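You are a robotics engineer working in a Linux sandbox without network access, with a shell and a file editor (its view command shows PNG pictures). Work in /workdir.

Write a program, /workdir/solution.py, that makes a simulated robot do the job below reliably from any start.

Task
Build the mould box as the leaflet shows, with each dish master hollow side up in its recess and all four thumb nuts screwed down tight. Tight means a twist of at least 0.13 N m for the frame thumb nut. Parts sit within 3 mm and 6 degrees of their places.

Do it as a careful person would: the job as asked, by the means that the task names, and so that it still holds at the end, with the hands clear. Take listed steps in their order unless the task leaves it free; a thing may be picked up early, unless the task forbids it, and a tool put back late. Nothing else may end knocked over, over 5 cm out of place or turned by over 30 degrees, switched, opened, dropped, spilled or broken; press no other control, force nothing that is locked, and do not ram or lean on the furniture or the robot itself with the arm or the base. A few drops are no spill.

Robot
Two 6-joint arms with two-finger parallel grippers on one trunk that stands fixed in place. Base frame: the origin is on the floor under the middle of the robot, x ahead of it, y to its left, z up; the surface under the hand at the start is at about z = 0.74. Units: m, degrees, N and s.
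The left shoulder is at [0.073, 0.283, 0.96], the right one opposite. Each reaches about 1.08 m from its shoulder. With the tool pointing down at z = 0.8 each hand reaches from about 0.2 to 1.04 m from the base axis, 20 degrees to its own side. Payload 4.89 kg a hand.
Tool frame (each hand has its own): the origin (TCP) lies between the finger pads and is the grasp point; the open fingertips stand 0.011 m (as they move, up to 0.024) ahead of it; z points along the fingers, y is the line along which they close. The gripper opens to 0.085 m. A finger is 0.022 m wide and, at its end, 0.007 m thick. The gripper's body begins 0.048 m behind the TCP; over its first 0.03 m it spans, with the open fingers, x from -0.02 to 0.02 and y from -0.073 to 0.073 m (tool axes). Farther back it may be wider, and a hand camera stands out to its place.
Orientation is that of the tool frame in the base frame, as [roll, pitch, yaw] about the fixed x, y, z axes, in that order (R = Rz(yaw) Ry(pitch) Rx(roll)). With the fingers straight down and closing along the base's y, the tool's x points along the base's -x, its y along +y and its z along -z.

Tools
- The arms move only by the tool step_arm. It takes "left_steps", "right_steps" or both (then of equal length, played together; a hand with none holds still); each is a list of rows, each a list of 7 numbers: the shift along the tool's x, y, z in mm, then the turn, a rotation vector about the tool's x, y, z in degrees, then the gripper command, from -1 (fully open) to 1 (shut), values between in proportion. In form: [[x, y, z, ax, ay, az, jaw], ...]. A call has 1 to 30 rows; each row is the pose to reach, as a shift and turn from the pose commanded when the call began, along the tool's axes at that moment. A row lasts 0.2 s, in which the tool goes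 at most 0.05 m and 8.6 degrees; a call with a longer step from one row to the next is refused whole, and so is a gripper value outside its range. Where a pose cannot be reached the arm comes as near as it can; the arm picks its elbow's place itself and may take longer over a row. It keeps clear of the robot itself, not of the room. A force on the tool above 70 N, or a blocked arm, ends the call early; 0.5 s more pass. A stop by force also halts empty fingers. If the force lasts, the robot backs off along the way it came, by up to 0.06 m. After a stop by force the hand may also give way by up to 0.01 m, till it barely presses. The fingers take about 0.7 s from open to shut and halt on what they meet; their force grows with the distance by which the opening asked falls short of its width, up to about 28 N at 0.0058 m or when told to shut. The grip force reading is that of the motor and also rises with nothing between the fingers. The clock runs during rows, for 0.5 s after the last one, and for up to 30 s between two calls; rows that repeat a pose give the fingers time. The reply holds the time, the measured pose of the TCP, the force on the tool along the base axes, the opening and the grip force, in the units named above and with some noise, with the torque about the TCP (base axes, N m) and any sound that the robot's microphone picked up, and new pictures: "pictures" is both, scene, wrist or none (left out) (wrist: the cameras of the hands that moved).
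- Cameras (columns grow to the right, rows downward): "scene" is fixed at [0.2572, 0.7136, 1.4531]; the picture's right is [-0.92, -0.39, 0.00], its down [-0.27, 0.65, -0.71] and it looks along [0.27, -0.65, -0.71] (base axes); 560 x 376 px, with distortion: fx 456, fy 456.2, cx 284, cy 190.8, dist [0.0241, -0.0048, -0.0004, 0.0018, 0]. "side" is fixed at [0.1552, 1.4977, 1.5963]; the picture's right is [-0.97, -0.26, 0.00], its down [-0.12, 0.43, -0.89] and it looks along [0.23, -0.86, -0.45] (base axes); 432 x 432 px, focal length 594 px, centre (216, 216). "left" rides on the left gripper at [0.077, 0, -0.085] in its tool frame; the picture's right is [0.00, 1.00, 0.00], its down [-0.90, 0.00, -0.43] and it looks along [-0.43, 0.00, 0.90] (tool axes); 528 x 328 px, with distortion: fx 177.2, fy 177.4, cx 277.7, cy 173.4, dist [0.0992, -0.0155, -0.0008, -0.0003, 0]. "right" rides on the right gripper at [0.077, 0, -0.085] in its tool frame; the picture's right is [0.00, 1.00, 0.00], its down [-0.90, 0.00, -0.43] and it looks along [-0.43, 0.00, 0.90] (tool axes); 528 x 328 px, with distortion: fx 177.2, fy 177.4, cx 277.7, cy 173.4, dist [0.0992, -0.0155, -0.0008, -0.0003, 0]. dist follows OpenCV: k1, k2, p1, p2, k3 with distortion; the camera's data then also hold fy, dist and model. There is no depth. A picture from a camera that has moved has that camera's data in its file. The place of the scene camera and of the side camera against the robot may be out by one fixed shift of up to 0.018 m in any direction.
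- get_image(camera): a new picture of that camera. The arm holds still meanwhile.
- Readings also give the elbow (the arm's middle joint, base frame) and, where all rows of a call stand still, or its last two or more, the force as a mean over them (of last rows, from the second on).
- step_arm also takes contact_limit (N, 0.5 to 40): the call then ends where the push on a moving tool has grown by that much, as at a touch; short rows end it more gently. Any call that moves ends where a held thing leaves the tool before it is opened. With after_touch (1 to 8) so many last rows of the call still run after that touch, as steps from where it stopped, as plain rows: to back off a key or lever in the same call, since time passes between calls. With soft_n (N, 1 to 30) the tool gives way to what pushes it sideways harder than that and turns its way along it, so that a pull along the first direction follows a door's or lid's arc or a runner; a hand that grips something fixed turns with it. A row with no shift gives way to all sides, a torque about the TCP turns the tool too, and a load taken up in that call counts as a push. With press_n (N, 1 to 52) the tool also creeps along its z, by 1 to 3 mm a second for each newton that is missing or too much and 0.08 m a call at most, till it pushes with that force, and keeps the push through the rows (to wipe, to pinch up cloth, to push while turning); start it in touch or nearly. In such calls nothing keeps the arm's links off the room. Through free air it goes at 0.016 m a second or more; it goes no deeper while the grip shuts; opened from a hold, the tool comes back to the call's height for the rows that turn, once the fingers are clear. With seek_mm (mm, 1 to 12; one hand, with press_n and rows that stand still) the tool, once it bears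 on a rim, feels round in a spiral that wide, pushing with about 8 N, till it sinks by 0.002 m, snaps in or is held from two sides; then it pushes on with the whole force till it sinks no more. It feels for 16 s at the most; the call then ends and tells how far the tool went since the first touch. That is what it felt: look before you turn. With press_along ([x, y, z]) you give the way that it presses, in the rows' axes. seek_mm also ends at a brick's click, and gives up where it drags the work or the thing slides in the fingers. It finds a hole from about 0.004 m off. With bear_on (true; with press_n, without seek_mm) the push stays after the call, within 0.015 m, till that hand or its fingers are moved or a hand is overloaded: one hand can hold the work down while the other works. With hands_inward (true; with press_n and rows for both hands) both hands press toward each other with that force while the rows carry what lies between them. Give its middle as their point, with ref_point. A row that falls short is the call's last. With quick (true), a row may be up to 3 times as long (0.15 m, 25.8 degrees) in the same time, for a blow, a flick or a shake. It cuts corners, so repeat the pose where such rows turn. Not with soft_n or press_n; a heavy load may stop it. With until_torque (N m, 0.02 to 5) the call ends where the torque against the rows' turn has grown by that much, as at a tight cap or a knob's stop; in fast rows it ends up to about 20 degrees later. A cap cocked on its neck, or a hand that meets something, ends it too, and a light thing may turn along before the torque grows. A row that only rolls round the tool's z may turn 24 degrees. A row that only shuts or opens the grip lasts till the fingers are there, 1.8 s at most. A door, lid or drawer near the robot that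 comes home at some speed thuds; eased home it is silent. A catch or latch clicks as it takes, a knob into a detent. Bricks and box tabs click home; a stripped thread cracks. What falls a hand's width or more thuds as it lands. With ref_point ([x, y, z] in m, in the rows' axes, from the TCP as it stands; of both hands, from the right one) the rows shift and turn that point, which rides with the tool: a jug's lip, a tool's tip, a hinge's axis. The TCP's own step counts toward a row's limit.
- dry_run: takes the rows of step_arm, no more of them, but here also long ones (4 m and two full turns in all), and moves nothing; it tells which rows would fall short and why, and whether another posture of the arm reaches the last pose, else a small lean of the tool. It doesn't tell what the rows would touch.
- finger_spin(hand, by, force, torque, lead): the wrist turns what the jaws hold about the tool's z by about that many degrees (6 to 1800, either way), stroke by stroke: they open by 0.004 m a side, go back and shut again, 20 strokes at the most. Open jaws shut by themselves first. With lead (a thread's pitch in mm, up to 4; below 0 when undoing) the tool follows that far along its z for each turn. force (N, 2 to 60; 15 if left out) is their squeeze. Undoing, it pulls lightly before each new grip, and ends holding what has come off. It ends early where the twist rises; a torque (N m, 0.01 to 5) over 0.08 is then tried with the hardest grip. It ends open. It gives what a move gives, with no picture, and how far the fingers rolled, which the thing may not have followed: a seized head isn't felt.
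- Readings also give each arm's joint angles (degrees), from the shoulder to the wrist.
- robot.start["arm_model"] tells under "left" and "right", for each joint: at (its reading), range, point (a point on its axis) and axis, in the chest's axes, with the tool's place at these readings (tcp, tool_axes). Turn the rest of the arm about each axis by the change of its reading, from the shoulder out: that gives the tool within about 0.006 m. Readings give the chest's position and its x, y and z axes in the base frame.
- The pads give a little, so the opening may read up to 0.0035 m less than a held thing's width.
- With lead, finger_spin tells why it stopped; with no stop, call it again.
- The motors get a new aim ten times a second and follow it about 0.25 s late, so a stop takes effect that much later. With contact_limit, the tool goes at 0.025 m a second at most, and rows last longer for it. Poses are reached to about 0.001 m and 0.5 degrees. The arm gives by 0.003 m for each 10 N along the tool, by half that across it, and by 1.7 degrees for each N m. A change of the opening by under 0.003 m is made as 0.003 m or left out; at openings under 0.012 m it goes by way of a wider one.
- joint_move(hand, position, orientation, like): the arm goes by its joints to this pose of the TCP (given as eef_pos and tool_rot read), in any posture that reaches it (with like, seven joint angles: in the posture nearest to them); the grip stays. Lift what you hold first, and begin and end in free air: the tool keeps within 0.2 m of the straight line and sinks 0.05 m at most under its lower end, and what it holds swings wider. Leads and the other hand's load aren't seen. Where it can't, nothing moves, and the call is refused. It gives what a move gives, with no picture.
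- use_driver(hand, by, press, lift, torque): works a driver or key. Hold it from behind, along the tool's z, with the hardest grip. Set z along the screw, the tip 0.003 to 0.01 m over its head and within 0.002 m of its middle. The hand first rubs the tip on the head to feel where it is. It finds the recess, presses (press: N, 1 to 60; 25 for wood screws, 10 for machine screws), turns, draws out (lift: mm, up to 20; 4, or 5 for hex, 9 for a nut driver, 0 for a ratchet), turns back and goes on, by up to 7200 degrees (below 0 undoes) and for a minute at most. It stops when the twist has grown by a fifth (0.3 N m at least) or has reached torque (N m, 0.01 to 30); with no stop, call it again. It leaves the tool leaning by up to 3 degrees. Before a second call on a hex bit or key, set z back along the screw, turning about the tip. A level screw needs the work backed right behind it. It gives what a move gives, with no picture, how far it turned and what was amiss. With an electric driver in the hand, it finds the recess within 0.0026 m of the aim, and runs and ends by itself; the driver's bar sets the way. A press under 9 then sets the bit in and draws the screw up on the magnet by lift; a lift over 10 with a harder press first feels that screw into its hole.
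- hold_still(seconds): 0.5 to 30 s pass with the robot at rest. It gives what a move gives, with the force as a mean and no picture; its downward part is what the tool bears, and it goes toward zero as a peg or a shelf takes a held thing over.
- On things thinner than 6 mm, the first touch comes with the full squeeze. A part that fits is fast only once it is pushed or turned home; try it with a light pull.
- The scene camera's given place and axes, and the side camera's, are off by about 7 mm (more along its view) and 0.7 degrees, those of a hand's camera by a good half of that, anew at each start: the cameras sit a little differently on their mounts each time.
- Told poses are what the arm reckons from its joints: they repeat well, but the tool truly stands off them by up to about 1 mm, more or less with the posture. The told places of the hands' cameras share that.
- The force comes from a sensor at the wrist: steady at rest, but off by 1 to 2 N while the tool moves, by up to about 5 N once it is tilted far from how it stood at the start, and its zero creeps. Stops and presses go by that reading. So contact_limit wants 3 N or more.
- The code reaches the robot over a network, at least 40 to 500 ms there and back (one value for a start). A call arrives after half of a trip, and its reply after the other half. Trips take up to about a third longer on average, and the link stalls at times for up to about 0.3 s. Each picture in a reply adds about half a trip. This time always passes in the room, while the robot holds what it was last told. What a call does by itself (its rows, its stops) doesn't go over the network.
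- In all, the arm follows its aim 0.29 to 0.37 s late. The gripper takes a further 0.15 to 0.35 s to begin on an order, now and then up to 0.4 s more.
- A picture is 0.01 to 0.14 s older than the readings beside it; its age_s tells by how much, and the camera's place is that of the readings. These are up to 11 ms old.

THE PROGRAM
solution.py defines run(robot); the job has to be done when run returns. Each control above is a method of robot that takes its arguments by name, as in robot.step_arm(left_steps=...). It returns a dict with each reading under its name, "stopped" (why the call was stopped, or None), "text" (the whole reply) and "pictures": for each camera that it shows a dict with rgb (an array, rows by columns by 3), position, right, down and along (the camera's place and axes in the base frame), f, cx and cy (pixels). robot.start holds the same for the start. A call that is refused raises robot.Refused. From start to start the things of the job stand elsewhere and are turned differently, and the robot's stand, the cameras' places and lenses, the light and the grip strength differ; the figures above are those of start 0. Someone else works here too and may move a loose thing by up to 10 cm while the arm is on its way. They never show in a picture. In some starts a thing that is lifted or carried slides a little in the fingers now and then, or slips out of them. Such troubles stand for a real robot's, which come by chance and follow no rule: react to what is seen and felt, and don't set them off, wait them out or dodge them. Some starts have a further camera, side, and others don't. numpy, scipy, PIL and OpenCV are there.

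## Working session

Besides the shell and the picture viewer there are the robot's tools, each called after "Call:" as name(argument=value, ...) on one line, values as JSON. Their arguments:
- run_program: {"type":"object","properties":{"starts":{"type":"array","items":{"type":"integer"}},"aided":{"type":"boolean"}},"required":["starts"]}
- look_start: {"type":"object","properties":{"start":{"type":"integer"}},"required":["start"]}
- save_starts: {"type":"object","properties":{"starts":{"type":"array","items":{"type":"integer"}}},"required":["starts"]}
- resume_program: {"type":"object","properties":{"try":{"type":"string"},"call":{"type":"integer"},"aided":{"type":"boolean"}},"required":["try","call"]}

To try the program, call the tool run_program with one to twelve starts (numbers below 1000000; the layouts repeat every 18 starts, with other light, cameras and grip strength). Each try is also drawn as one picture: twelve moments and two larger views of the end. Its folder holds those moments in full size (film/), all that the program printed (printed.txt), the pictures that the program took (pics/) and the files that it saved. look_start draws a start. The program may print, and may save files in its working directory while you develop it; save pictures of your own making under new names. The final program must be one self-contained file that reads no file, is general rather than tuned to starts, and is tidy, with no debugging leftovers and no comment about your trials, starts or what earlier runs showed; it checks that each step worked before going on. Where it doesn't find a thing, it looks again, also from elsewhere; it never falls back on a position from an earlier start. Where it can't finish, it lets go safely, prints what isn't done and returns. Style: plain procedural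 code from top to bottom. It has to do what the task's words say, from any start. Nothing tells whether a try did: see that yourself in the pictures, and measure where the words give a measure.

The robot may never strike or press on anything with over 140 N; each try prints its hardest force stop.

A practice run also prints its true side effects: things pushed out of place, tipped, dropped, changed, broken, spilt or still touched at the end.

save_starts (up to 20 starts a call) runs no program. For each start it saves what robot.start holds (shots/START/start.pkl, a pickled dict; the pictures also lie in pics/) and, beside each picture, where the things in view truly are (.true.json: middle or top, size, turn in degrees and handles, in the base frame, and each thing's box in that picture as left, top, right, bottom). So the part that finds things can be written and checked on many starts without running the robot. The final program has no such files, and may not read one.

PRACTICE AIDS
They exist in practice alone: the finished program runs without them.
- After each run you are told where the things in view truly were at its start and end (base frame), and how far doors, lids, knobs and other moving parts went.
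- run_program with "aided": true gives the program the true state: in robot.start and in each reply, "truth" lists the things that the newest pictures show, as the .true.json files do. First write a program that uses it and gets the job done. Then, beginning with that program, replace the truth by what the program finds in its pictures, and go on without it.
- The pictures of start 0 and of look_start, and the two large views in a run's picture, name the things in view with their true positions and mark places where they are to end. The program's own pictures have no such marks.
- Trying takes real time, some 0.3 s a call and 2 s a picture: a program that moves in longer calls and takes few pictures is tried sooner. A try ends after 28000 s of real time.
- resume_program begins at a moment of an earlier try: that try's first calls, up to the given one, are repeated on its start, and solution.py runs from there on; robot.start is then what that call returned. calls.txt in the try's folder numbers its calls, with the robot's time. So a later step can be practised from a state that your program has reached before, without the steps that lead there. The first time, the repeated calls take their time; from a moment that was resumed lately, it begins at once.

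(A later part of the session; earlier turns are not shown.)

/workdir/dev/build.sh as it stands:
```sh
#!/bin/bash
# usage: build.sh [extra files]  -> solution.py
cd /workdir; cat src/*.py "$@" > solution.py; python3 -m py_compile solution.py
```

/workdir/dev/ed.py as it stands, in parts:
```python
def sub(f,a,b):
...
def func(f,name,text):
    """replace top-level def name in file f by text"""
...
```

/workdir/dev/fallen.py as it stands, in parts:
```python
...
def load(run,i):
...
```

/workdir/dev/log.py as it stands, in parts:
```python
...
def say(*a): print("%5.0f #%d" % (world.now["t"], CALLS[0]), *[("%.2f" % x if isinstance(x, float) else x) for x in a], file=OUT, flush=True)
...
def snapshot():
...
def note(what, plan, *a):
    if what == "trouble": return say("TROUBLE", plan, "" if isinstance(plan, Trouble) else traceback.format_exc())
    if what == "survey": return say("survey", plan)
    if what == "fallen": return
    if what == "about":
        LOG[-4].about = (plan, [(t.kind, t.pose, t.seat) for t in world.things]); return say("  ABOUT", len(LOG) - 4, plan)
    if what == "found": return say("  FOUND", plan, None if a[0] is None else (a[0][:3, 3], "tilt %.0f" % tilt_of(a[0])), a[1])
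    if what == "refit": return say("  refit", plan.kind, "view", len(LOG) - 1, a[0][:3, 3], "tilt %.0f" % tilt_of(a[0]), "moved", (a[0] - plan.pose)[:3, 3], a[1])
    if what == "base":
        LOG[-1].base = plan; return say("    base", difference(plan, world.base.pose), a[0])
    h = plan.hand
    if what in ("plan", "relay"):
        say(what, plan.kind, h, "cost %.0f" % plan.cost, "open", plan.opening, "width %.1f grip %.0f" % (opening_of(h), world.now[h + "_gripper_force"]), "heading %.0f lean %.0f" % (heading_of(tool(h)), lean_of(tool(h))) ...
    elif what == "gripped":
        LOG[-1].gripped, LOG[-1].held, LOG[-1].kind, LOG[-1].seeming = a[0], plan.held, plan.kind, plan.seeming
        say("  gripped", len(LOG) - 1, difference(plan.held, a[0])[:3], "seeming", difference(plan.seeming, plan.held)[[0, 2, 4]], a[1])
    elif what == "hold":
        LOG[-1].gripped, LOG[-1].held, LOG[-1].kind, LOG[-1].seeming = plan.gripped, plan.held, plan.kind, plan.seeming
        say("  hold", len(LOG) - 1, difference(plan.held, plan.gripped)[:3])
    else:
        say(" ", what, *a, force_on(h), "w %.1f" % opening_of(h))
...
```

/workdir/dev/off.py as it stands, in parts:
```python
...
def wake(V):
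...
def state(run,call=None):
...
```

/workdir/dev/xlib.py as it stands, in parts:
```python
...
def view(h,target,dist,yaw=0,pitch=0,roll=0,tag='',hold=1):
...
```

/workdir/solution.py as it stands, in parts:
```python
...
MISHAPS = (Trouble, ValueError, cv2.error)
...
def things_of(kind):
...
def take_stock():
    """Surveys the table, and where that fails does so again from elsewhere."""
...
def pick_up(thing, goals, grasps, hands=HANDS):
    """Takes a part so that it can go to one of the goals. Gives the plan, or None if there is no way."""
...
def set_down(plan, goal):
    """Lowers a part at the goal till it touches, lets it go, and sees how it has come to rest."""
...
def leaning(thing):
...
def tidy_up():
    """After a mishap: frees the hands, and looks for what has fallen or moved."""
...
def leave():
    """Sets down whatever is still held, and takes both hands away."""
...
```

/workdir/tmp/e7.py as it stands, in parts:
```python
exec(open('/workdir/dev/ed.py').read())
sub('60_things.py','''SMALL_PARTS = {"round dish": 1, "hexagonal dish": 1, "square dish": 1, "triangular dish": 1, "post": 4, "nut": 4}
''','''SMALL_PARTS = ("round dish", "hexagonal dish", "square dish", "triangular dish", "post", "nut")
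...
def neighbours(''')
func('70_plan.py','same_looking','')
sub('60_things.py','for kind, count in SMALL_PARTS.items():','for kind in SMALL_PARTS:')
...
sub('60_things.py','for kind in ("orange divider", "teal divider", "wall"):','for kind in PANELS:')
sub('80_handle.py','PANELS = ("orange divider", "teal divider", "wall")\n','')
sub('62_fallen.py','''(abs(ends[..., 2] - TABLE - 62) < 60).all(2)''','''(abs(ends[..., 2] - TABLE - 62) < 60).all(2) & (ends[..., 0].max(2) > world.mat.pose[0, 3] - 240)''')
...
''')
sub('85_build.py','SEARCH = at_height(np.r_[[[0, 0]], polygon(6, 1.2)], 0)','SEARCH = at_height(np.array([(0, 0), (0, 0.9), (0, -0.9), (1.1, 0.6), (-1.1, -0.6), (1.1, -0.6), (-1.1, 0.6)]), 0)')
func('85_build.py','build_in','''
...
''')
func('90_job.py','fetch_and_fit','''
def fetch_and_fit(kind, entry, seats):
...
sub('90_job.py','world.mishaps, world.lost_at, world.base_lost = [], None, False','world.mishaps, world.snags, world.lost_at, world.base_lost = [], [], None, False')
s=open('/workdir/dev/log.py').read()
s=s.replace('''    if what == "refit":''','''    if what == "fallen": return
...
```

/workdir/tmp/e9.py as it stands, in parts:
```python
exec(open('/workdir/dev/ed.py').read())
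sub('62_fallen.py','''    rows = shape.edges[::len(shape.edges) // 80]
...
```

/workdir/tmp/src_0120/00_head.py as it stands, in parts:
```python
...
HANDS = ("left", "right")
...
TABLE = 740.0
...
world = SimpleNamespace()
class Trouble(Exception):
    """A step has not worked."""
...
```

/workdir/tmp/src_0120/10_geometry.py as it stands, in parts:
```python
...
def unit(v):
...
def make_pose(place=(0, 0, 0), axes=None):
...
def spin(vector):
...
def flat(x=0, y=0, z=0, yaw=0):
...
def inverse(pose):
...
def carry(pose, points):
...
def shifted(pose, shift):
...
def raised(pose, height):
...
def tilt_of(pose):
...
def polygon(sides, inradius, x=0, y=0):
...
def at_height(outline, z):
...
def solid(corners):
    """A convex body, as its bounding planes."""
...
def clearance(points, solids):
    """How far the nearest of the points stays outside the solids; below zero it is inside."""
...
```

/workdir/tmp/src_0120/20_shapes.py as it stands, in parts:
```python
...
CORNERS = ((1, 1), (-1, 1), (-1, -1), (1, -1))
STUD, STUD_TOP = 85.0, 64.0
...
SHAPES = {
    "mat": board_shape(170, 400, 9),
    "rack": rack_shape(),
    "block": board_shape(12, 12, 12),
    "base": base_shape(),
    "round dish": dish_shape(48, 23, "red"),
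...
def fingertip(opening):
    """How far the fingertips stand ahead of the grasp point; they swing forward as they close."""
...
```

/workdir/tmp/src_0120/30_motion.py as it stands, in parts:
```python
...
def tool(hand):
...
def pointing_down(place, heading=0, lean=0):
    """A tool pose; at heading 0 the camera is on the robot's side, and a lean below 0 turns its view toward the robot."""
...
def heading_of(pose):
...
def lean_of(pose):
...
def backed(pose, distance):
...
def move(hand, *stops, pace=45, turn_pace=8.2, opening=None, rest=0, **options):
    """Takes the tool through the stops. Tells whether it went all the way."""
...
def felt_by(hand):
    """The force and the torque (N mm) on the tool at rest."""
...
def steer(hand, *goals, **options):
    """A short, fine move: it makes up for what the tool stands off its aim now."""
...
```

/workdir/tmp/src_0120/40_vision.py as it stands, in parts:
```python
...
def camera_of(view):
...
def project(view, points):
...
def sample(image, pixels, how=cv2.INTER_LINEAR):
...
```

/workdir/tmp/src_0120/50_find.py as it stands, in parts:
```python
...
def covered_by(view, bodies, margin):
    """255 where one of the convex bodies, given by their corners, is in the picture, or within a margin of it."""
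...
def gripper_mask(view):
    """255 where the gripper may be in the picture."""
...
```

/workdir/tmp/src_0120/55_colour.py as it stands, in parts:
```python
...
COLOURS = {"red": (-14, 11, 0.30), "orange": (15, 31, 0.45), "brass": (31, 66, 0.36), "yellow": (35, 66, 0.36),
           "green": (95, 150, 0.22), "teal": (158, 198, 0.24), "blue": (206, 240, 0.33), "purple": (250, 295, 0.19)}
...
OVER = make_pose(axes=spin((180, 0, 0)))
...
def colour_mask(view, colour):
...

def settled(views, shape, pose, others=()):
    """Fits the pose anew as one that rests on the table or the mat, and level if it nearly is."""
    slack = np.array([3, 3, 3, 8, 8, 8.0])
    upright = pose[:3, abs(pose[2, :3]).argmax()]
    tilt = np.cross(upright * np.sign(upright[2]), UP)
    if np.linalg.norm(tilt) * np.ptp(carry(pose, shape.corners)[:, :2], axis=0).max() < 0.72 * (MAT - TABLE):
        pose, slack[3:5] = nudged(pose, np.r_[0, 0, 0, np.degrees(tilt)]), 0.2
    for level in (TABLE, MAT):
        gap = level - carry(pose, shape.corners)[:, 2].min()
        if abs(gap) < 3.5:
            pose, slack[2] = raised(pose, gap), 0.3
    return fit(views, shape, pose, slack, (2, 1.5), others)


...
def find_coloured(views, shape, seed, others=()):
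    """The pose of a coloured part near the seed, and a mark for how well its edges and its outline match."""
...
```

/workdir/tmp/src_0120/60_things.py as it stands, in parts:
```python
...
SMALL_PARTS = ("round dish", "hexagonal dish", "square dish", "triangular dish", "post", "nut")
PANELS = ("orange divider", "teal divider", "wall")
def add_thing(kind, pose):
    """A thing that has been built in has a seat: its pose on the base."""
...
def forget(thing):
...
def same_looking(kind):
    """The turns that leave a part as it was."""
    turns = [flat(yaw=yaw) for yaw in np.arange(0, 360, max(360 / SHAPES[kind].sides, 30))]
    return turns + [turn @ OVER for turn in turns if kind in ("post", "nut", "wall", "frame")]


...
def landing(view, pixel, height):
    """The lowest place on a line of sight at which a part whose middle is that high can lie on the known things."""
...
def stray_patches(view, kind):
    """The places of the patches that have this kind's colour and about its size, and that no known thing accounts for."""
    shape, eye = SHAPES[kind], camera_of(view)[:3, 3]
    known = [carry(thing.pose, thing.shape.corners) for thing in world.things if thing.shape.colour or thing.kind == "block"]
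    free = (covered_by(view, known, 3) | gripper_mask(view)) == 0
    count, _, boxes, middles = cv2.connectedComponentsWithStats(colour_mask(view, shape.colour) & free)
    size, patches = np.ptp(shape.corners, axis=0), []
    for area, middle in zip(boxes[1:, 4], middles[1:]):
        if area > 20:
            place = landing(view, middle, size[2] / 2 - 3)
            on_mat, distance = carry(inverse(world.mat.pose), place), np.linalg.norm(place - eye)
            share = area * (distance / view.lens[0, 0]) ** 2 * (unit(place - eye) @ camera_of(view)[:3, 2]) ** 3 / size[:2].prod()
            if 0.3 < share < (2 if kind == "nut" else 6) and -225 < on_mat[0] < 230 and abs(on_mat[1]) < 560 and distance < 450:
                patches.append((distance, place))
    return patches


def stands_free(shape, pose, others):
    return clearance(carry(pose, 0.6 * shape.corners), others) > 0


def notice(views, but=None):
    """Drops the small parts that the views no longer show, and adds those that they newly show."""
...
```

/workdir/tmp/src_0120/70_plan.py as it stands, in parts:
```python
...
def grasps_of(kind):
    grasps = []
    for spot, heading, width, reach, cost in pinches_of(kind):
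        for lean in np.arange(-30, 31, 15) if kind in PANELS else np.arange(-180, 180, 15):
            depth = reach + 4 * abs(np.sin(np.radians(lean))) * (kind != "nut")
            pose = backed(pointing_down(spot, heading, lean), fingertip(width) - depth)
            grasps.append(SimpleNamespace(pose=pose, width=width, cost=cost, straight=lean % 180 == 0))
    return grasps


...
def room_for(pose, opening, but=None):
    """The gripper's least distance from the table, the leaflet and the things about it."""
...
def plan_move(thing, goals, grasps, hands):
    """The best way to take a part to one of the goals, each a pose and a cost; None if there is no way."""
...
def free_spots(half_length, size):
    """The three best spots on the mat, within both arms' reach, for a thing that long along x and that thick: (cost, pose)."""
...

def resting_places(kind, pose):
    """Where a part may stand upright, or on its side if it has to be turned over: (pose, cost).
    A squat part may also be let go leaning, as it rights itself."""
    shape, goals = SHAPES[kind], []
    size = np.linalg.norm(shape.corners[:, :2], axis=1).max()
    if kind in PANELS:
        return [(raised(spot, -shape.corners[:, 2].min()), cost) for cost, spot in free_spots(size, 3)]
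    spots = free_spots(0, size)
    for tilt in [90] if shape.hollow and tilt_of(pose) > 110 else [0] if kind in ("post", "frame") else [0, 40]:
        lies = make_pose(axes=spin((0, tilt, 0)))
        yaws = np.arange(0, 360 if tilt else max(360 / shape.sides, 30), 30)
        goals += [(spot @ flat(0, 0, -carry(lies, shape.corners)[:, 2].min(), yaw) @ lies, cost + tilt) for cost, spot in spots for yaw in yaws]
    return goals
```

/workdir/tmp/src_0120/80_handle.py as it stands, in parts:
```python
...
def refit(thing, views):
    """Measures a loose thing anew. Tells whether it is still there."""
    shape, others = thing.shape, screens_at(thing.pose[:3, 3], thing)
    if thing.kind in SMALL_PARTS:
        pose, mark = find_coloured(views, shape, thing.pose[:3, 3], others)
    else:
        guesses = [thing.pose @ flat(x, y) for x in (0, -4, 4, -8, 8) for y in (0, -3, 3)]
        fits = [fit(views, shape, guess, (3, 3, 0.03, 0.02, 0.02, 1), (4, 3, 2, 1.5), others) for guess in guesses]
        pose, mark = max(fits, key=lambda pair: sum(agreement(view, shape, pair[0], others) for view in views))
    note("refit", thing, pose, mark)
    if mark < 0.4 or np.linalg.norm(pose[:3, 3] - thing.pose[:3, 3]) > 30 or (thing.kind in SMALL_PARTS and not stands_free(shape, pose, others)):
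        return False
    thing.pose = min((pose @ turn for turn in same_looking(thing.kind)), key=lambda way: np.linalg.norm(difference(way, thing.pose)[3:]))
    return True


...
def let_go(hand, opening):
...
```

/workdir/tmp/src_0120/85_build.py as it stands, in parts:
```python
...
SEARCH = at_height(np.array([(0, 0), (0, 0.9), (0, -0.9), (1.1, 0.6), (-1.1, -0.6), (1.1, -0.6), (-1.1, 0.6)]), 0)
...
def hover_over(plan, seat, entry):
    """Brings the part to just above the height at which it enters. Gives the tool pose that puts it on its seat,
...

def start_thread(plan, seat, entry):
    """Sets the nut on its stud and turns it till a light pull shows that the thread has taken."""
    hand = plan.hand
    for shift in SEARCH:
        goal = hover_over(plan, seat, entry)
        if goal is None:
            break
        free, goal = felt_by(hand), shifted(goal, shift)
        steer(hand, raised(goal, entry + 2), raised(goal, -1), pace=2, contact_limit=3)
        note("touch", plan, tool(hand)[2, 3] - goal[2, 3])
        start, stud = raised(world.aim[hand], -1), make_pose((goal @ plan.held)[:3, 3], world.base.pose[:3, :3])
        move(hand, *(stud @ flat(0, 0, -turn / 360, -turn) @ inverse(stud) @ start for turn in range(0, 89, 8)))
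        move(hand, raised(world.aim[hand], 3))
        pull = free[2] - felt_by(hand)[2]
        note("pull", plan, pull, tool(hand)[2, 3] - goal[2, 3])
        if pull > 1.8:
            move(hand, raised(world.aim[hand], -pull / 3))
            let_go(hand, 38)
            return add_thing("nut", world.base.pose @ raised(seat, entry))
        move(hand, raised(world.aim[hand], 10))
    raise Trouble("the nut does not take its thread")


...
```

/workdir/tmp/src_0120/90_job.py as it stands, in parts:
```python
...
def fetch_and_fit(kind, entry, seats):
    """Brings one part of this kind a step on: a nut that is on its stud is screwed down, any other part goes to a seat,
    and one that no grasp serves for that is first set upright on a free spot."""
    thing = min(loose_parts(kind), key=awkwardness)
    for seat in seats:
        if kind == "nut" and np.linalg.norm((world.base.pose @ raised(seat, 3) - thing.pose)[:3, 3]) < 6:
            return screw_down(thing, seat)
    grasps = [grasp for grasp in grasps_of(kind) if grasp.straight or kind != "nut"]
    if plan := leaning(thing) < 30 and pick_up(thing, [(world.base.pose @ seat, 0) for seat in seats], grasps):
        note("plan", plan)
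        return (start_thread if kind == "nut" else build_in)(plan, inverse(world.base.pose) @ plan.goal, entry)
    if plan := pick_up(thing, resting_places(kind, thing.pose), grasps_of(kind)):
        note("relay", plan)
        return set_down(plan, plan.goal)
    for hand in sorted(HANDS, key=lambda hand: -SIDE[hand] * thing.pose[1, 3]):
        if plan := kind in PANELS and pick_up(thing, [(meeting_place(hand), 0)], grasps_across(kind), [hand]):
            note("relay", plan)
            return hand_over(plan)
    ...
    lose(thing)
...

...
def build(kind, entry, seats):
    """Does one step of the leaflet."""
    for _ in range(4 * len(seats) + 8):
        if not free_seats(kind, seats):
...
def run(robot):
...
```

```bash
cd /workdir; cat > tmp/e1.py <<'E'
exec(open('dev/ed.py').read())
sub('60_things.py','if kind in ("post", "nut", "wall", "frame")]','if kind in ("post", "wall", "frame")]')
sub('60_things.py','''    size, patches = np.ptp(shape.corners, axis=0), []
''','''    size, patches = np.ptp(shape.corners, axis=0), []
    perches = carry(world.base.pose, at_height(STUD * np.array(CORNERS), STUD_TOP + 5))
''')
sub('60_things.py','''            place = landing(view, middle, size[2] / 2 - 3)
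''','''            misses = np.linalg.norm(project(view, perches) - middle, axis=1)
            place = perches[misses.argmin()] if kind == "nut" and misses.min() < 9 else landing(view, middle, size[2] / 2 - 3)
''')
sub('55_colour.py','''def settled(views''','''def flat_side_up(views, pose, former):
    """A nut's pose, or the same turned over. Its flat side shines evenly and its cone does not; on its rim it points as before."""
    if tilt_of(pose) > 60:
        return pose @ OVER if pose[:3, 2] @ former[:3, 2] < 0 else pose
    face = carry(pose, np.vstack([at_height(polygon(24, radius), 6) for radius in (5.5, 6.5, 7.5, 8.5)]))
    mottle = [np.log(sample(view.rgb, project(view, face)[None]).sum(2) + 10).std() for view in views]
    note("mottle", mottle)
    return pose @ OVER if tilt_of(pose) < 5 and min(mottle) > 0.1 else pose


def settled(views''')
sub('80_handle.py','''        pose, mark = find_coloured(views, shape, thing.pose[:3, 3], others)
''','''        pose, mark = find_coloured(views, shape, thing.pose[:3, 3], others)
        pose = flat_side_up(views, pose, thing.pose) if thing.kind == "nut" else pose
''')
sub('70_plan.py','''straight=lean % 180 == 0))
    return grasps
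''','''straight=lean == 0))
    if kind == "nut":
        # From so low that a quarter turn stands a nut that lies cone up on its rim.
        lows = [backed(pointing_down((0, 0, -7.5), heading, lean), fingertip(22) - 5) for heading in range(0, 360, 15) for lean in (120, -120)]
        grasps += [SimpleNamespace(pose=pose, width=22, cost=0, straight=False) for pose in lows]
    return grasps
''')
func('70_plan.py','resting_places','''
def resting_places(kind, pose):
    """Where a part may stand upright, or on its side if it has to be turned over: (pose, cost).
    A squat part may also be let go leaning, as it rights itself; one with no room to be turned is first moved as it lies."""
    shape, goals = SHAPES[kind], []
    size = np.linalg.norm(shape.corners[:, :2], axis=1).max()
    if kind in PANELS:
        return [(raised(spot, -shape.corners[:, 2].min()), cost) for cost, spot in free_spots(size, 3)]
    spots = free_spots(0, size)
    for tilt, extra in [(0, 0)] if kind in ("post", "frame") else [(90, 0), (180, 400)] if tilt_of(pose) > 110 else [(0, 0), (40, 40)]:
        lies = make_pose(axes=spin((0, tilt, 0)))
        height = 2 * (tilt == 90) - carry(lies, shape.corners)[:, 2].min()
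        yaws = np.arange(0, 360 if tilt % 180 else max(360 / shape.sides, 30), 30)
        goals += [(spot @ flat(0, 0, height, yaw) @ lies, cost + extra) for cost, spot in spots for yaw in yaws]
    return goals
''')
func('85_build.py','start_thread','''
def holds_on(hand, free):
    """Draws the tool up a little at a time. Tells whether something holds it back, and then eases off."""
    for rise in (3, 1.5, 1.5, 1.5):
        move(hand, raised(world.aim[hand], rise))
        pull = free[2] - felt_by(hand)[2]
        note("pull", SimpleNamespace(hand=hand), pull, rise)
        if pull > 2.5:
            move(hand, raised(world.aim[hand], -pull / 3))
            return True
    return False


def start_thread(plan, seat, entry):
    """Sets the nut on its stud and turns it till a light pull shows that the thread has taken."""
    hand = plan.hand
    for shift in SEARCH[:5]:
        goal = hover_over(plan, seat, entry)
        if goal is None:
            break
        free, goal = felt_by(hand), shifted(goal, shift)
        steer(hand, raised(goal, entry + 2), raised(goal, -1), pace=2, contact_limit=3)
        note("touch", plan, tool(hand)[2, 3] - goal[2, 3])
        start, stud = raised(world.aim[hand], -1), make_pose((goal @ plan.held)[:3, 3], world.base.pose[:3, :3])
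        move(hand, *(stud @ flat(0, 0, -turn / 360, -turn) @ inverse(stud) @ start for turn in range(0, 89, 8)))
        if holds_on(hand, free):
            let_go(hand, 38)
            return add_thing("nut", world.base.pose @ raised(seat, entry))
        move(hand, raised(world.aim[hand], 6))
    raise Trouble("the nut does not take its thread")
''')
sub('90_job.py','np.linalg.norm((world.base.pose @ raised(seat, 3) - thing.pose)[:3, 3]) < 6','np.linalg.norm((world.base.pose @ raised(seat, 5) - thing.pose)[:3, 3]) < 11')
sub('90_job.py','range(4 * len(seats) + 8)','range(5 * len(seats) + 9)')
s=open('dev/log.py').read()
s=s.replace('''    if what == "fallen": return
''','''    if what == "fallen": return
    if what == "mottle": return say("  mottle", 100 * np.array(plan))
''')
open('dev/log.py','w').write(s)
E
python3 tmp/e1.py; grep -n "straight" src/*.py | cut -c1-160; cat dev/fallen.py | head -30; cat > tmp/t13.py <<'E'
exec(open('/workdir/dev/fallen.py').read())
def tn(run,i,kind):
    V=load(run,i)
    n=len(world.things); t0=time.time()
    for v in V: print('   seeds',[p[1].round().tolist() for p in stray_patches(v,kind)])
    notice(V)
    print(run,i,'%.0fs'%(time.time()-t0),[(t.kind,t.pose[:3,3],'tilt %.0f'%tilt_of(t.pose)) for t in world.things[n:]])
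for i in (142,166,177,188): tn('028_start19',i,'nut')
E
python3 tmp/t13.py
```

```text
src/62_fallen.py:13:def straight_edges(view):
src/62_fallen.py:14:    """The lines of sight to both ends of each long straight edge that borders on the tone."""
src/62_fallen.py:42:    """Poses whose x runs along the long straight edges in space that touch no known thing, the clearest first."""
src/62_fallen.py:44:    lines, sights = [], [(camera_of(view)[:3, 3], straight_edges(view)) for view in views]
src/70_plan.py:32:            grasps.append(SimpleNamespace(pose=pose, width=width, cost=cost, straight=lean == 0))
src/70_plan.py:36:        grasps += [SimpleNamespace(pose=pose, width=22, cost=0, straight=False) for pose in lows]
src/90_job.py:42:    grasps = [grasp for grasp in grasps_of(kind) if grasp.straight or kind != "nut"]
exec(open('/workdir/dev/off.py').read())
def load(run,i):
    L,M,TH=pickle.load(open('/workdir/runs/'+run+'/log.pkl','rb'))
    world.mount=M; world.doubt={h:2.0 for h in HANDS}; world.things=[]; world.holding={}
    for k,p,st in L[i].about[1]:
        t=add_thing(k,p); t.seat=st
        if k in('base','mat','rack'): setattr(world,k,t)
    return wake(L[i:i+4])
def test(run,i,kind):
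    global note
    V=load(run,i); N=[]
    note=lambda w,p,a,l,b: N.append((round(float(a*b[0]**.5),2),round(float(a),2),round(float(l[0]),2),p[:3,3]))
    t0=time.time(); pose,b=find_fallen(V,kind); dt=time.time()-t0
    T=[1000*np.array(t['centre']) for t in truth_of(V) if NAME.get(t['name'])==kind]
    if pose is None: return print(run,i,kind,None)
    e=min((pose[:3,3]-c for c in T),key=np.linalg.norm) if T else None
    N.sort(key=lambda n:-n[0])
    print(run,i,kind,pose[:3,3],e,'tilt %.0f'%tilt_of(pose),'%.0fs'%dt,N[0][:3],[n[:3] for n in N if np.linalg.norm(n[3]-pose[:3,3])>8][:1],flush=True)
   seeds [[497.0, -365.0, 752.0], [604.0, -351.0, 752.0], [658.0, -381.0, 752.0], [712.0, -361.0, 754.0], [764.0, -350.0, 756.0]]
   seeds [[499.0, -383.0, 752.0], [553.0, -408.0, 752.0], [553.0, -335.0, 752.0], [659.0, -380.0, 756.0]]
   seeds [[495.0, -381.0, 756.0], [547.0, -384.0, 754.0], [591.0, -232.0, 752.0], [601.0, -383.0, 752.0], [655.0, -387.0, 752.0], [709.0, -377.0, 752.0]]
   seeds [[550.0, -422.0, 752.0], [496.0, -368.0, 752.0], [603.0, -428.0, 752.0], [657.0, -424.0, 752.0], [550.0, -348.0, 752.0], [764.0, -386.0, 756.0], [712.0, -340.0, 752.0]]
028_start19 142 6s [('nut', array([ 629.5, -232.3,  843.8]), 'tilt 32')]
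   seeds [[497.0, -364.0, 752.0], [604.0, -372.0, 752.0], [658.0, -375.0, 752.0], [712.0, -363.0, 754.0], [764.0, -348.0, 756.0]]
   seeds [[499.0, -422.0, 752.0], [499.0, -339.0, 752.0], [553.0, -419.0, 752.0], [553.0, -347.0, 752.0], [659.0, -379.0, 756.0]]
   seeds [[495.0, -382.0, 756.0], [601.0, -384.0, 752.0], [655.0, -387.0, 752.0], [708.0, -383.0, 752.0], [761.0, -430.0, 752.0]]
   seeds [[496.0, -369.0, 752.0], [550.0, -405.0, 752.0], [657.0, -432.0, 752.0], [711.0, -418.0, 754.0], [763.0, -387.0, 758.0], [712.0, -340.0, 754.0]]
028_start19 166 7s [('nut', array([ 499. , -451.2,  729.5]), 'tilt 80')]
   seeds [[497.0, -363.0, 752.0], [604.0, -367.0, 752.0], [658.0, -377.0, 752.0], [712.0, -363.0, 754.0], [764.0, -349.0, 756.0]]
   seeds [[499.0, -334.0, 752.0], [659.0, -387.0, 756.0]]
   seeds [[496.0, -380.0, 758.0], [547.0, -384.0, 754.0], [600.0, -383.0, 752.0], [654.0, -388.0, 752.0], [708.0, -379.0, 752.0], [761.0, -430.0, 752.0]]
   seeds [[550.0, -424.0, 752.0], [496.0, -369.0, 752.0], [657.0, -425.0, 752.0], [764.0, -390.0, 756.0], [712.0, -338.0, 754.0]]
028_start19 177 8s []
   seeds [[497.0, -365.0, 752.0], [605.0, -373.0, 752.0], [659.0, -377.0, 752.0], [712.0, -361.0, 754.0], [763.0, -346.0, 758.0]]
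   seeds [[499.0, -352.0, 752.0], [499.0, -314.0, 752.0], [607.0, -432.0, 752.0], [660.0, -383.0, 756.0], [764.0, -327.0, 758.0]]
   seeds [[496.0, -383.0, 758.0], [547.0, -384.0, 754.0], [600.0, -381.0, 752.0], [654.0, -387.0, 752.0], [708.0, -384.0, 752.0]]
   seeds [[495.0, -370.0, 752.0], [550.0, -421.0, 752.0], [603.0, -430.0, 752.0], [657.0, -423.0, 752.0], [711.0, -425.0, 754.0], [763.0, -389.0, 756.0], [712.0, -353.0, 752.0]]
028_start19 188 7s []
```

```bash
cd /workdir; cat > tmp/e2.py <<'E'
exec(open('dev/ed.py').read())
func('60_things.py','stray_patches','''
def alike(colour, other):
    return other is not None and max(COLOURS[colour][0] - COLOURS[other][1], COLOURS[other][0] - COLOURS[colour][1]) < 30


def stray_patches(view, kind):
    """The places of the patches that have this kind's colour and about its size, and that no known thing accounts for."""
    shape, eye = SHAPES[kind], camera_of(view)[:3, 3]
    known = [carry(thing.pose, thing.shape.corners) for thing in world.things if alike(shape.colour, thing.shape.colour) or thing.kind == "block"]
    free = (covered_by(view, known, 3) | gripper_mask(view)) == 0
    count, _, boxes, middles = cv2.connectedComponentsWithStats(colour_mask(view, shape.colour) & free)
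    size, patches = np.ptp(shape.corners, axis=0), []
    perches = carry(world.base.pose, at_height(STUD * np.array(CORNERS), STUD_TOP + 5))
    rack = solid(carry(world.rack.pose, world.rack.shape.corners))
    for area, middle in zip(boxes[1:, 4], middles[1:]):
        if area > 20:
            misses = np.linalg.norm(project(view, perches) - middle, axis=1)
            place = perches[misses.argmin()] if kind == "nut" and misses.min() < 9 else landing(view, middle, size[2] / 2 - 3)
            on_mat, distance = carry(inverse(world.mat.pose), place), np.linalg.norm(place - eye)
            share = area * (distance / view.lens[0, 0]) ** 2 * (unit(place - eye) @ camera_of(view)[:3, 2]) ** 3 / size[:2].prod()
            in_bounds = -225 < on_mat[0] < 230 and abs(on_mat[1]) < 560 and distance < 450 and clearance(place[None], [rack]) > 0
            if in_bounds and 0.3 < share < (2 if kind == "nut" else 6):
                patches.append((distance, place))
    return patches
''')
sub('60_things.py','''    return clearance(carry(pose, 0.6 * shape.corners), others) > 0''','''    return pose[2, 3] > TABLE and clearance(carry(pose, 0.6 * shape.corners), others) > 0''')
E
python3 tmp/e2.py; python3 tmp/t13.py; sed -n 1,40p src/50_find.py
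```

```text
   seeds [[633.0, -235.0, 839.0]]
   seeds [[633.0, -235.0, 839.0]]
   seeds [[633.0, -235.0, 839.0]]
   seeds [[633.0, -235.0, 839.0]]
028_start19 142 1s [('nut', array([ 628.8, -232. ,  841. ]), 'tilt 0')]
   seeds [[631.0, -234.0, 839.0]]
   seeds [[631.0, -234.0, 839.0]]
   seeds [[631.0, -234.0, 839.0]]
   seeds [[631.0, -234.0, 839.0]]
028_start19 166 1s [('nut', array([ 628.6, -232.3,  841.5]), 'tilt 0')]
   seeds [[631.0, -234.0, 839.0]]
   seeds [[631.0, -234.0, 839.0]]
   seeds [[631.0, -234.0, 839.0]]
   seeds [[631.0, -234.0, 839.0]]
028_start19 177 1s [('nut', array([ 628.2, -232.2,  841.4]), 'tilt 0')]
   seeds [[631.0, -234.0, 839.0]]
   seeds [[631.0, -234.0, 839.0]]
   seeds [[631.0, -234.0, 839.0]]
   seeds [[631.0, -234.0, 839.0]]
028_start19 188 1s [('nut', array([ 628.4, -232.4,  841.4]), 'tilt 0')]


# ---------------------------------------------------------------- finding the base and the frame

def edge_directions(rgb, faint=0.03):
    """For each pixel the direction of the edge there, as a doubled angle; it fades out where the edge is faint."""
    down, right = np.gradient(np.log(cv2.GaussianBlur(rgb, (0, 0), 0.7) + 20), axis=(0, 1))
    return np.dstack([(right ** 2 - down ** 2).mean(2), 2 * (right * down).mean(2)]) / ((right ** 2 + down ** 2).mean(2, keepdims=True) + faint ** 2)


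def edge_map(views, z, low, high, cell):
    """The views' edge directions laid on a level plane."""
    x, y = np.meshgrid(np.arange(low[0], high[0], cell), np.arange(low[1], high[1], cell))
    points = np.dstack([x, y, np.full(x.shape, z)])
    total, weights = np.zeros(x.shape + (2,)), np.zeros(x.shape)
    for view in views:
        pixels = project(view, points)
        clear = in_picture(view, pixels) & (sample(gripper_mask(view), pixels) == 0)
        weight = clear / np.linalg.norm(points - camera_of(view)[:3, 3], axis=2) ** 4
        total += edge_directions(sample(view.rgb, pixels)) * weight[..., None]
        weights += weight
    return cv2.GaussianBlur(np.float32(total / np.maximum(weights, 1e-15)[..., None]), (0, 0), 1.0)


def covered_by(view, bodies, margin):
    """255 where one of the convex bodies, given by their corners, is in the picture, or within a margin of it."""
    mask = np.zeros(view.rgb.shape[:2], np.uint8)
    for corners in bodies:
        points = np.vstack([a + (corners - a) * part for a in corners for part in (0, 0.25, 0.5)])
        cv2.fillConvexPoly(mask, cv2.convexHull(np.int32(project(view, points).round())), 255)
    return cv2.dilate(mask, cv2.getStructuringElement(cv2.MORPH_ELLIPSE, (2 * margin + 1,) * 2))


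def gripper_mask(view):
    """255 where the gripper may be in the picture."""
    pieces = [carry(view.tool, corners) for corners in gripper_pieces(view.opening)[:7]]
    return covered_by(view, pieces, int(3 * world.doubt[view.hand]))


def flat_candidates(views, shape, z, low, high, yaws):
```

```bash
cd /workdir; cat > tmp/n6.py <<'E'
exec(open('dev/off.py').read())
from multiprocessing import Pool
def one(run):
    S=pickle.load(open(run+'/states.pkl','rb')); state(run,min(S))
    V,M,TH=pickle.load(open(run+'/log.pkl','rb'))
    old=[t for t in world.things if t.kind in SMALL_PARTS]
    world.things=[t for t in world.things if t.kind not in SMALL_PARTS]; n=len(world.things)
    a=0
    if run.endswith('24'):
        a=[i for i,v in enumerate(V) if i>3 and abs(v.tool[2,3]-990)<3 and abs(v.tool[0,3]-420)<3][0]
    notice(wake(V[a:a+24])); new=world.things[n:]
    d=[(t.kind,min([np.linalg.norm((t.pose-u.pose)[:3,3]) for u in new if u.kind==t.kind] or [999])) for t in old]
    return run,len(old),len(new),[(k,round(x,1)) for k,x in d if x>1.5]
with Pool(2) as p:
    for r in p.imap(one,sorted(glob.glob('runs/02[68]_start*'))): print(r,flush=True)
E
time python3 tmp/n6.py
```

```text
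('runs/026_start21', 12, 12, [])
('runs/026_start25', 12, 12, [])
('runs/026_start28', 12, 12, [])
('runs/026_start29', 12, 12, [])
('runs/028_start18', 12, 12, [])
('runs/028_start19', 12, 12, [])
('runs/028_start20', 12, 12, [])
('runs/028_start23', 12, 12, [])
('runs/028_start24', 12, 12, [])
('runs/028_start26', 12, 12, [])
('runs/028_start32', 12, 12, [])
('runs/028_start33', 12, 12, [])
('runs/028_start34', 12, 12, [])
('runs/028_start35', 12, 12, [])
real	2m7.849s
user	4m4.729s
sys	0m3.109s
```

```bash
cd /workdir; cat > tmp/n7.py <<'E'
exec(open('dev/off.py').read())
def in_reach(*a): return True
def use(h): pass
def show(tag,t):
    t0=time.time(); p=plan_move(t,resting_places(t.kind,t.pose),grasps_of(t.kind),HANDS)
    if p is None: print(tag,None,'%.0fs'%(time.time()-t0)); return None
    a,b=t.pose@p.grasp.pose,p.goal@p.grasp.pose
    print(tag,p.hand,'cost %.0f'%p.cost,'pick h %.0f lean %.0f camz %.1f'%(heading_of(a),lean_of(a),a[2,0]),'place h %.0f lean %.0f camz %.1f'%(heading_of(b),lean_of(b),b[2,0]),p.goal[:3,3],'tilt %.0f'%tilt_of(p.goal),'rooms %.1f %.1f'%(room_for(a,p.grasp.width,t),room_for(b,p.grasp.width,t)),'open',p.opening,'%.0fs'%(time.time()-t0),flush=True)
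    return p
for run in ('runs/028_start20','runs/028_start19','runs/028_start35'):
    state(run); world.things=[t for t in world.things if t.seat is not None or t.kind!='nut']
    print(run,world.base.pose[:3,3],world.mat.pose[:3,3])
    for x,y,z in ((0,330,6),(-140,30,6),(120,150,6),(-190,200,-3),(-110,-110,6)):
        t=add_thing('nut',world.mat.pose@flat(x,y,z)@OVER)
        p=show((x,y),t)
        if p is not None:
            t.pose=raised(p.goal,-2*(tilt_of(p.goal)<100)); show('    then',t)
        forget(t)
E
time python3 tmp/n7.py
```

```text
runs/028_start20 [646.8 -36.6 770.4] [563.8 -33.3 749.2]
(0, 330) right cost 129 pick h -90 lean 60 camz 0.9 place h -0 lean 30 camz -0.5 [433.8 -33.3 762. ] tilt 90 rooms 1.5 3.0 open 38 3s
    then right cost 110 pick h -0 lean 30 camz 0.5 place h -0 lean 20 camz -0.3 [ 433.8 -113.3  760. ] tilt 40 rooms 2.7 4.2 open 38 2s
(-140, 30) right cost 128 pick h -60 lean 60 camz 0.9 place h -0 lean 30 camz -0.5 [453.8 -73.3 762. ] tilt 90 rooms 1.5 3.0 open 38 9s
    then right cost 109 pick h -0 lean 30 camz 0.5 place h -0 lean 20 camz -0.3 [433.8   6.7 760. ] tilt 40 rooms 2.7 4.2 open 38 2s
(120, 150) left cost 132 pick h 90 lean 60 camz 0.9 place h -0 lean 30 camz -0.5 [433.8 -33.3 762. ] tilt 90 rooms 1.5 3.0 open 38 12s
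    then right cost 110 pick h -0 lean 30 camz 0.5 place h -0 lean 20 camz -0.3 [ 433.8 -113.3  760. ] tilt 40 rooms 2.7 4.2 open 38 2s
(-190, 200) left cost 124 pick h 0 lean 60 camz 0.9 place h -0 lean 30 camz -0.5 [433.8 -33.3 762. ] tilt 90 rooms 1.7 3.0 open 38 2s
    then right cost 110 pick h -0 lean 30 camz 0.5 place h -0 lean 20 camz -0.3 [ 433.8 -113.3  760. ] tilt 40 rooms 2.7 4.2 open 38 1s
(-110, -110) right cost 127 pick h -60 lean 60 camz 0.9 place h -0 lean 30 camz -0.5 [433.8 -33.3 762. ] tilt 90 rooms 1.5 3.0 open 38 12s
    then right cost 110 pick h -0 lean 30 camz 0.5 place h -0 lean 20 camz -0.3 [ 433.8 -113.3  760. ] tilt 40 rooms 2.7 4.2 open 38 2s
runs/028_start19 [ 719.  -152.5  769.4] [632.1 -95.2 748.5]
(0, 330) right cost 129 pick h -91 lean 60 camz 0.9 place h -1 lean 30 camz -0.5 [502.1 -94.  761.3] tilt 90 rooms 1.5 3.0 open 38 3s
    then right cost 110 pick h -1 lean 30 camz 0.5 place h -1 lean 20 camz -0.3 [ 501.3 -173.9  759. ] tilt 40 rooms 2.7 4.2 open 38 2s
(-140, 30) right cost 127 pick h 30 lean 60 camz 0.9 place h -1 lean 30 camz -0.5 [ 521.7 -134.2  761.2] tilt 90 rooms 1.5 3.0 open 38 9s
    then right cost 109 pick h -1 lean 30 camz 0.5 place h -1 lean 20 camz -0.3 [502.5 -54.  759.5] tilt 40 rooms 2.7 4.2 open 38 2s
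(120, 150) left cost 132 pick h 89 lean 60 camz 0.9 place h -1 lean 30 camz -0.5 [502.1 -94.  761.3] tilt 90 rooms 1.5 3.0 open 38 10s
    then right cost 110 pick h -1 lean 30 camz 0.5 place h -1 lean 20 camz -0.3 [ 501.3 -173.9  759. ] tilt 40 rooms 2.7 4.2 open 38 2s
(-190, 200) left cost 124 pick h -0 lean 60 camz 0.9 place h -1 lean 30 camz -0.5 [502.1 -94.  761.3] tilt 90 rooms 1.7 3.0 open 38 2s
    then right cost 110 pick h -1 lean 30 camz 0.5 place h -1 lean 20 camz -0.3 [ 501.3 -173.9  759. ] tilt 40 rooms 2.7 4.2 open 38 2s
(-110, -110) right cost 129 pick h 89 lean 60 camz 0.9 place h -1 lean 30 camz -0.5 [502.1 -94.  761.3] tilt 90 rooms 1.5 3.0 open 38 13s
    then right cost 110 pick h -1 lean 30 camz 0.5 place h -1 lean 20 camz -0.3 [ 501.3 -173.9  759. ] tilt 40 rooms 2.7 4.2 open 38 1s
runs/028_start35 [518.1 103.8 767.2] [419.3  70.  748.7]
(0, 330) right cost 130 pick h -89 lean 60 camz 0.9 place h 1 lean 30 camz -0.5 [289.3  68.7 761.3] tilt 90 rooms 1.5 3.0 open 38 2s
    then right cost 104 pick h 1 lean 45 camz 0.7 place h 1 lean 5 camz -0.1 [290.1 -11.3 759.4] tilt 40 rooms 4.9 9.4 open 38 1s
(-140, 30) right cost 129 pick h -59 lean 60 camz 0.9 place h 1 lean 30 camz -0.5 [309.7  28.9 761.4] tilt 90 rooms 1.5 3.0 open 38 5s
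    then right cost 110 pick h 1 lean 30 camz 0.5 place h 1 lean 20 camz -0.3 [288.8 108.7 759.3] tilt 40 rooms 2.7 4.2 open 38 1s
(120, 150) left cost 170 pick h -89 lean 30 camz -0.5 place h -59 lean 60 camz 0.9 [289.3  68.7 761.3] tilt 90 rooms 1.4 7.8 open 38 41s
    then right cost 125 pick h -59 lean 15 camz -0.3 place h 1 lean 35 camz 0.6 [288.4 148.7 759.2] tilt 40 rooms 7.0 3.7 open 38 2s
(-190, 200) right cost 420 pick h 1 lean 0 camz -0.0 place h 1 lean 0 camz -0.0 [289.3  68.7 754.5] tilt 180 rooms 4.1 5.0 open 38 6s
    then right cost 129 pick h -59 lean 60 camz 0.9 place h 1 lean 30 camz -0.5 [329.9   9.1 761.5] tilt 90 rooms 1.5 3.0 open 38 8s
(-110, -110) right cost 126 pick h -29 lean 60 camz 0.9 place h 1 lean 30 camz -0.5 [289.3  68.7 761.3] tilt 90 rooms 1.5 3.0 open 38 7s
    then right cost 104 pick h 1 lean 45 camz 0.7 place h 1 lean 5 camz -0.1 [290.1 -11.3 759.4] tilt 40 rooms 4.9 9.4 open 38 1s
real	2m45.005s
user	2m44.420s
sys	0m0.285s
```

```bash
cd /workdir; cat > dev/flip.py <<'E'


_refit = refit
def refit(thing, views):
    lie = getattr(world, "lie", False)
    if lie: thing.pose = thing.pose @ OVER
    ok = _refit(thing, views)
    if lie: thing.pose = thing.pose @ OVER
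    return ok
def right_it(thing):
    kind = thing.kind; rest = [t for t in things_of(kind) if t is not thing]
    for _ in range(5):
        if leaning(thing) < 30: return thing
        try:
            snapshot(); say("STEP", kind, "tilt %.0f" % tilt_of(thing.pose))
            plan = pick_up(thing, resting_places(kind, thing.pose), grasps_of(kind))
            if plan is None: say("NO PLAN"); continue
            note("relay", plan); set_down(plan, plan.goal)
        except MISHAPS as trouble:
            note("trouble", trouble)
        tidy_up()
        new = [t for t in things_of(kind) if all(t is not r for r in rest)]
        if not new: say("LOST"); return None
        thing = new[-1]
    return thing
def _run(robot):
    wake(robot); take_stock()
    dishes = ["round dish", "square dish", "triangular dish", "hexagonal dish"]
    n = int(abs(world.base.pose[0, 3]) * 10) % 4
    todo = sorted(things_of("nut"), key=awkwardness)[:3] + things_of(dishes[n]) + things_of(dishes[(n + 1) % 4])
    for thing in todo:
        if not any(t is thing for t in world.things): continue
        say("=== MISFLIP", thing.kind)
        world.lie = True; thing.pose = thing.pose @ OVER
        thing = right_it(thing)
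        world.lie = False
        if thing is None: continue
        thing.pose = thing.pose @ OVER
        say("=== RIGHT", thing.kind, "tilt %.0f" % tilt_of(thing.pose))
        thing = right_it(thing)
        say("=== END", None if thing is None else "tilt %.0f" % tilt_of(thing.pose))
    leave()
E
dev/build.sh dev/log.py dev/flip.py; python3 -c "import ast;ast.parse(open('solution.py').read())"
```

```text
(no output)
```

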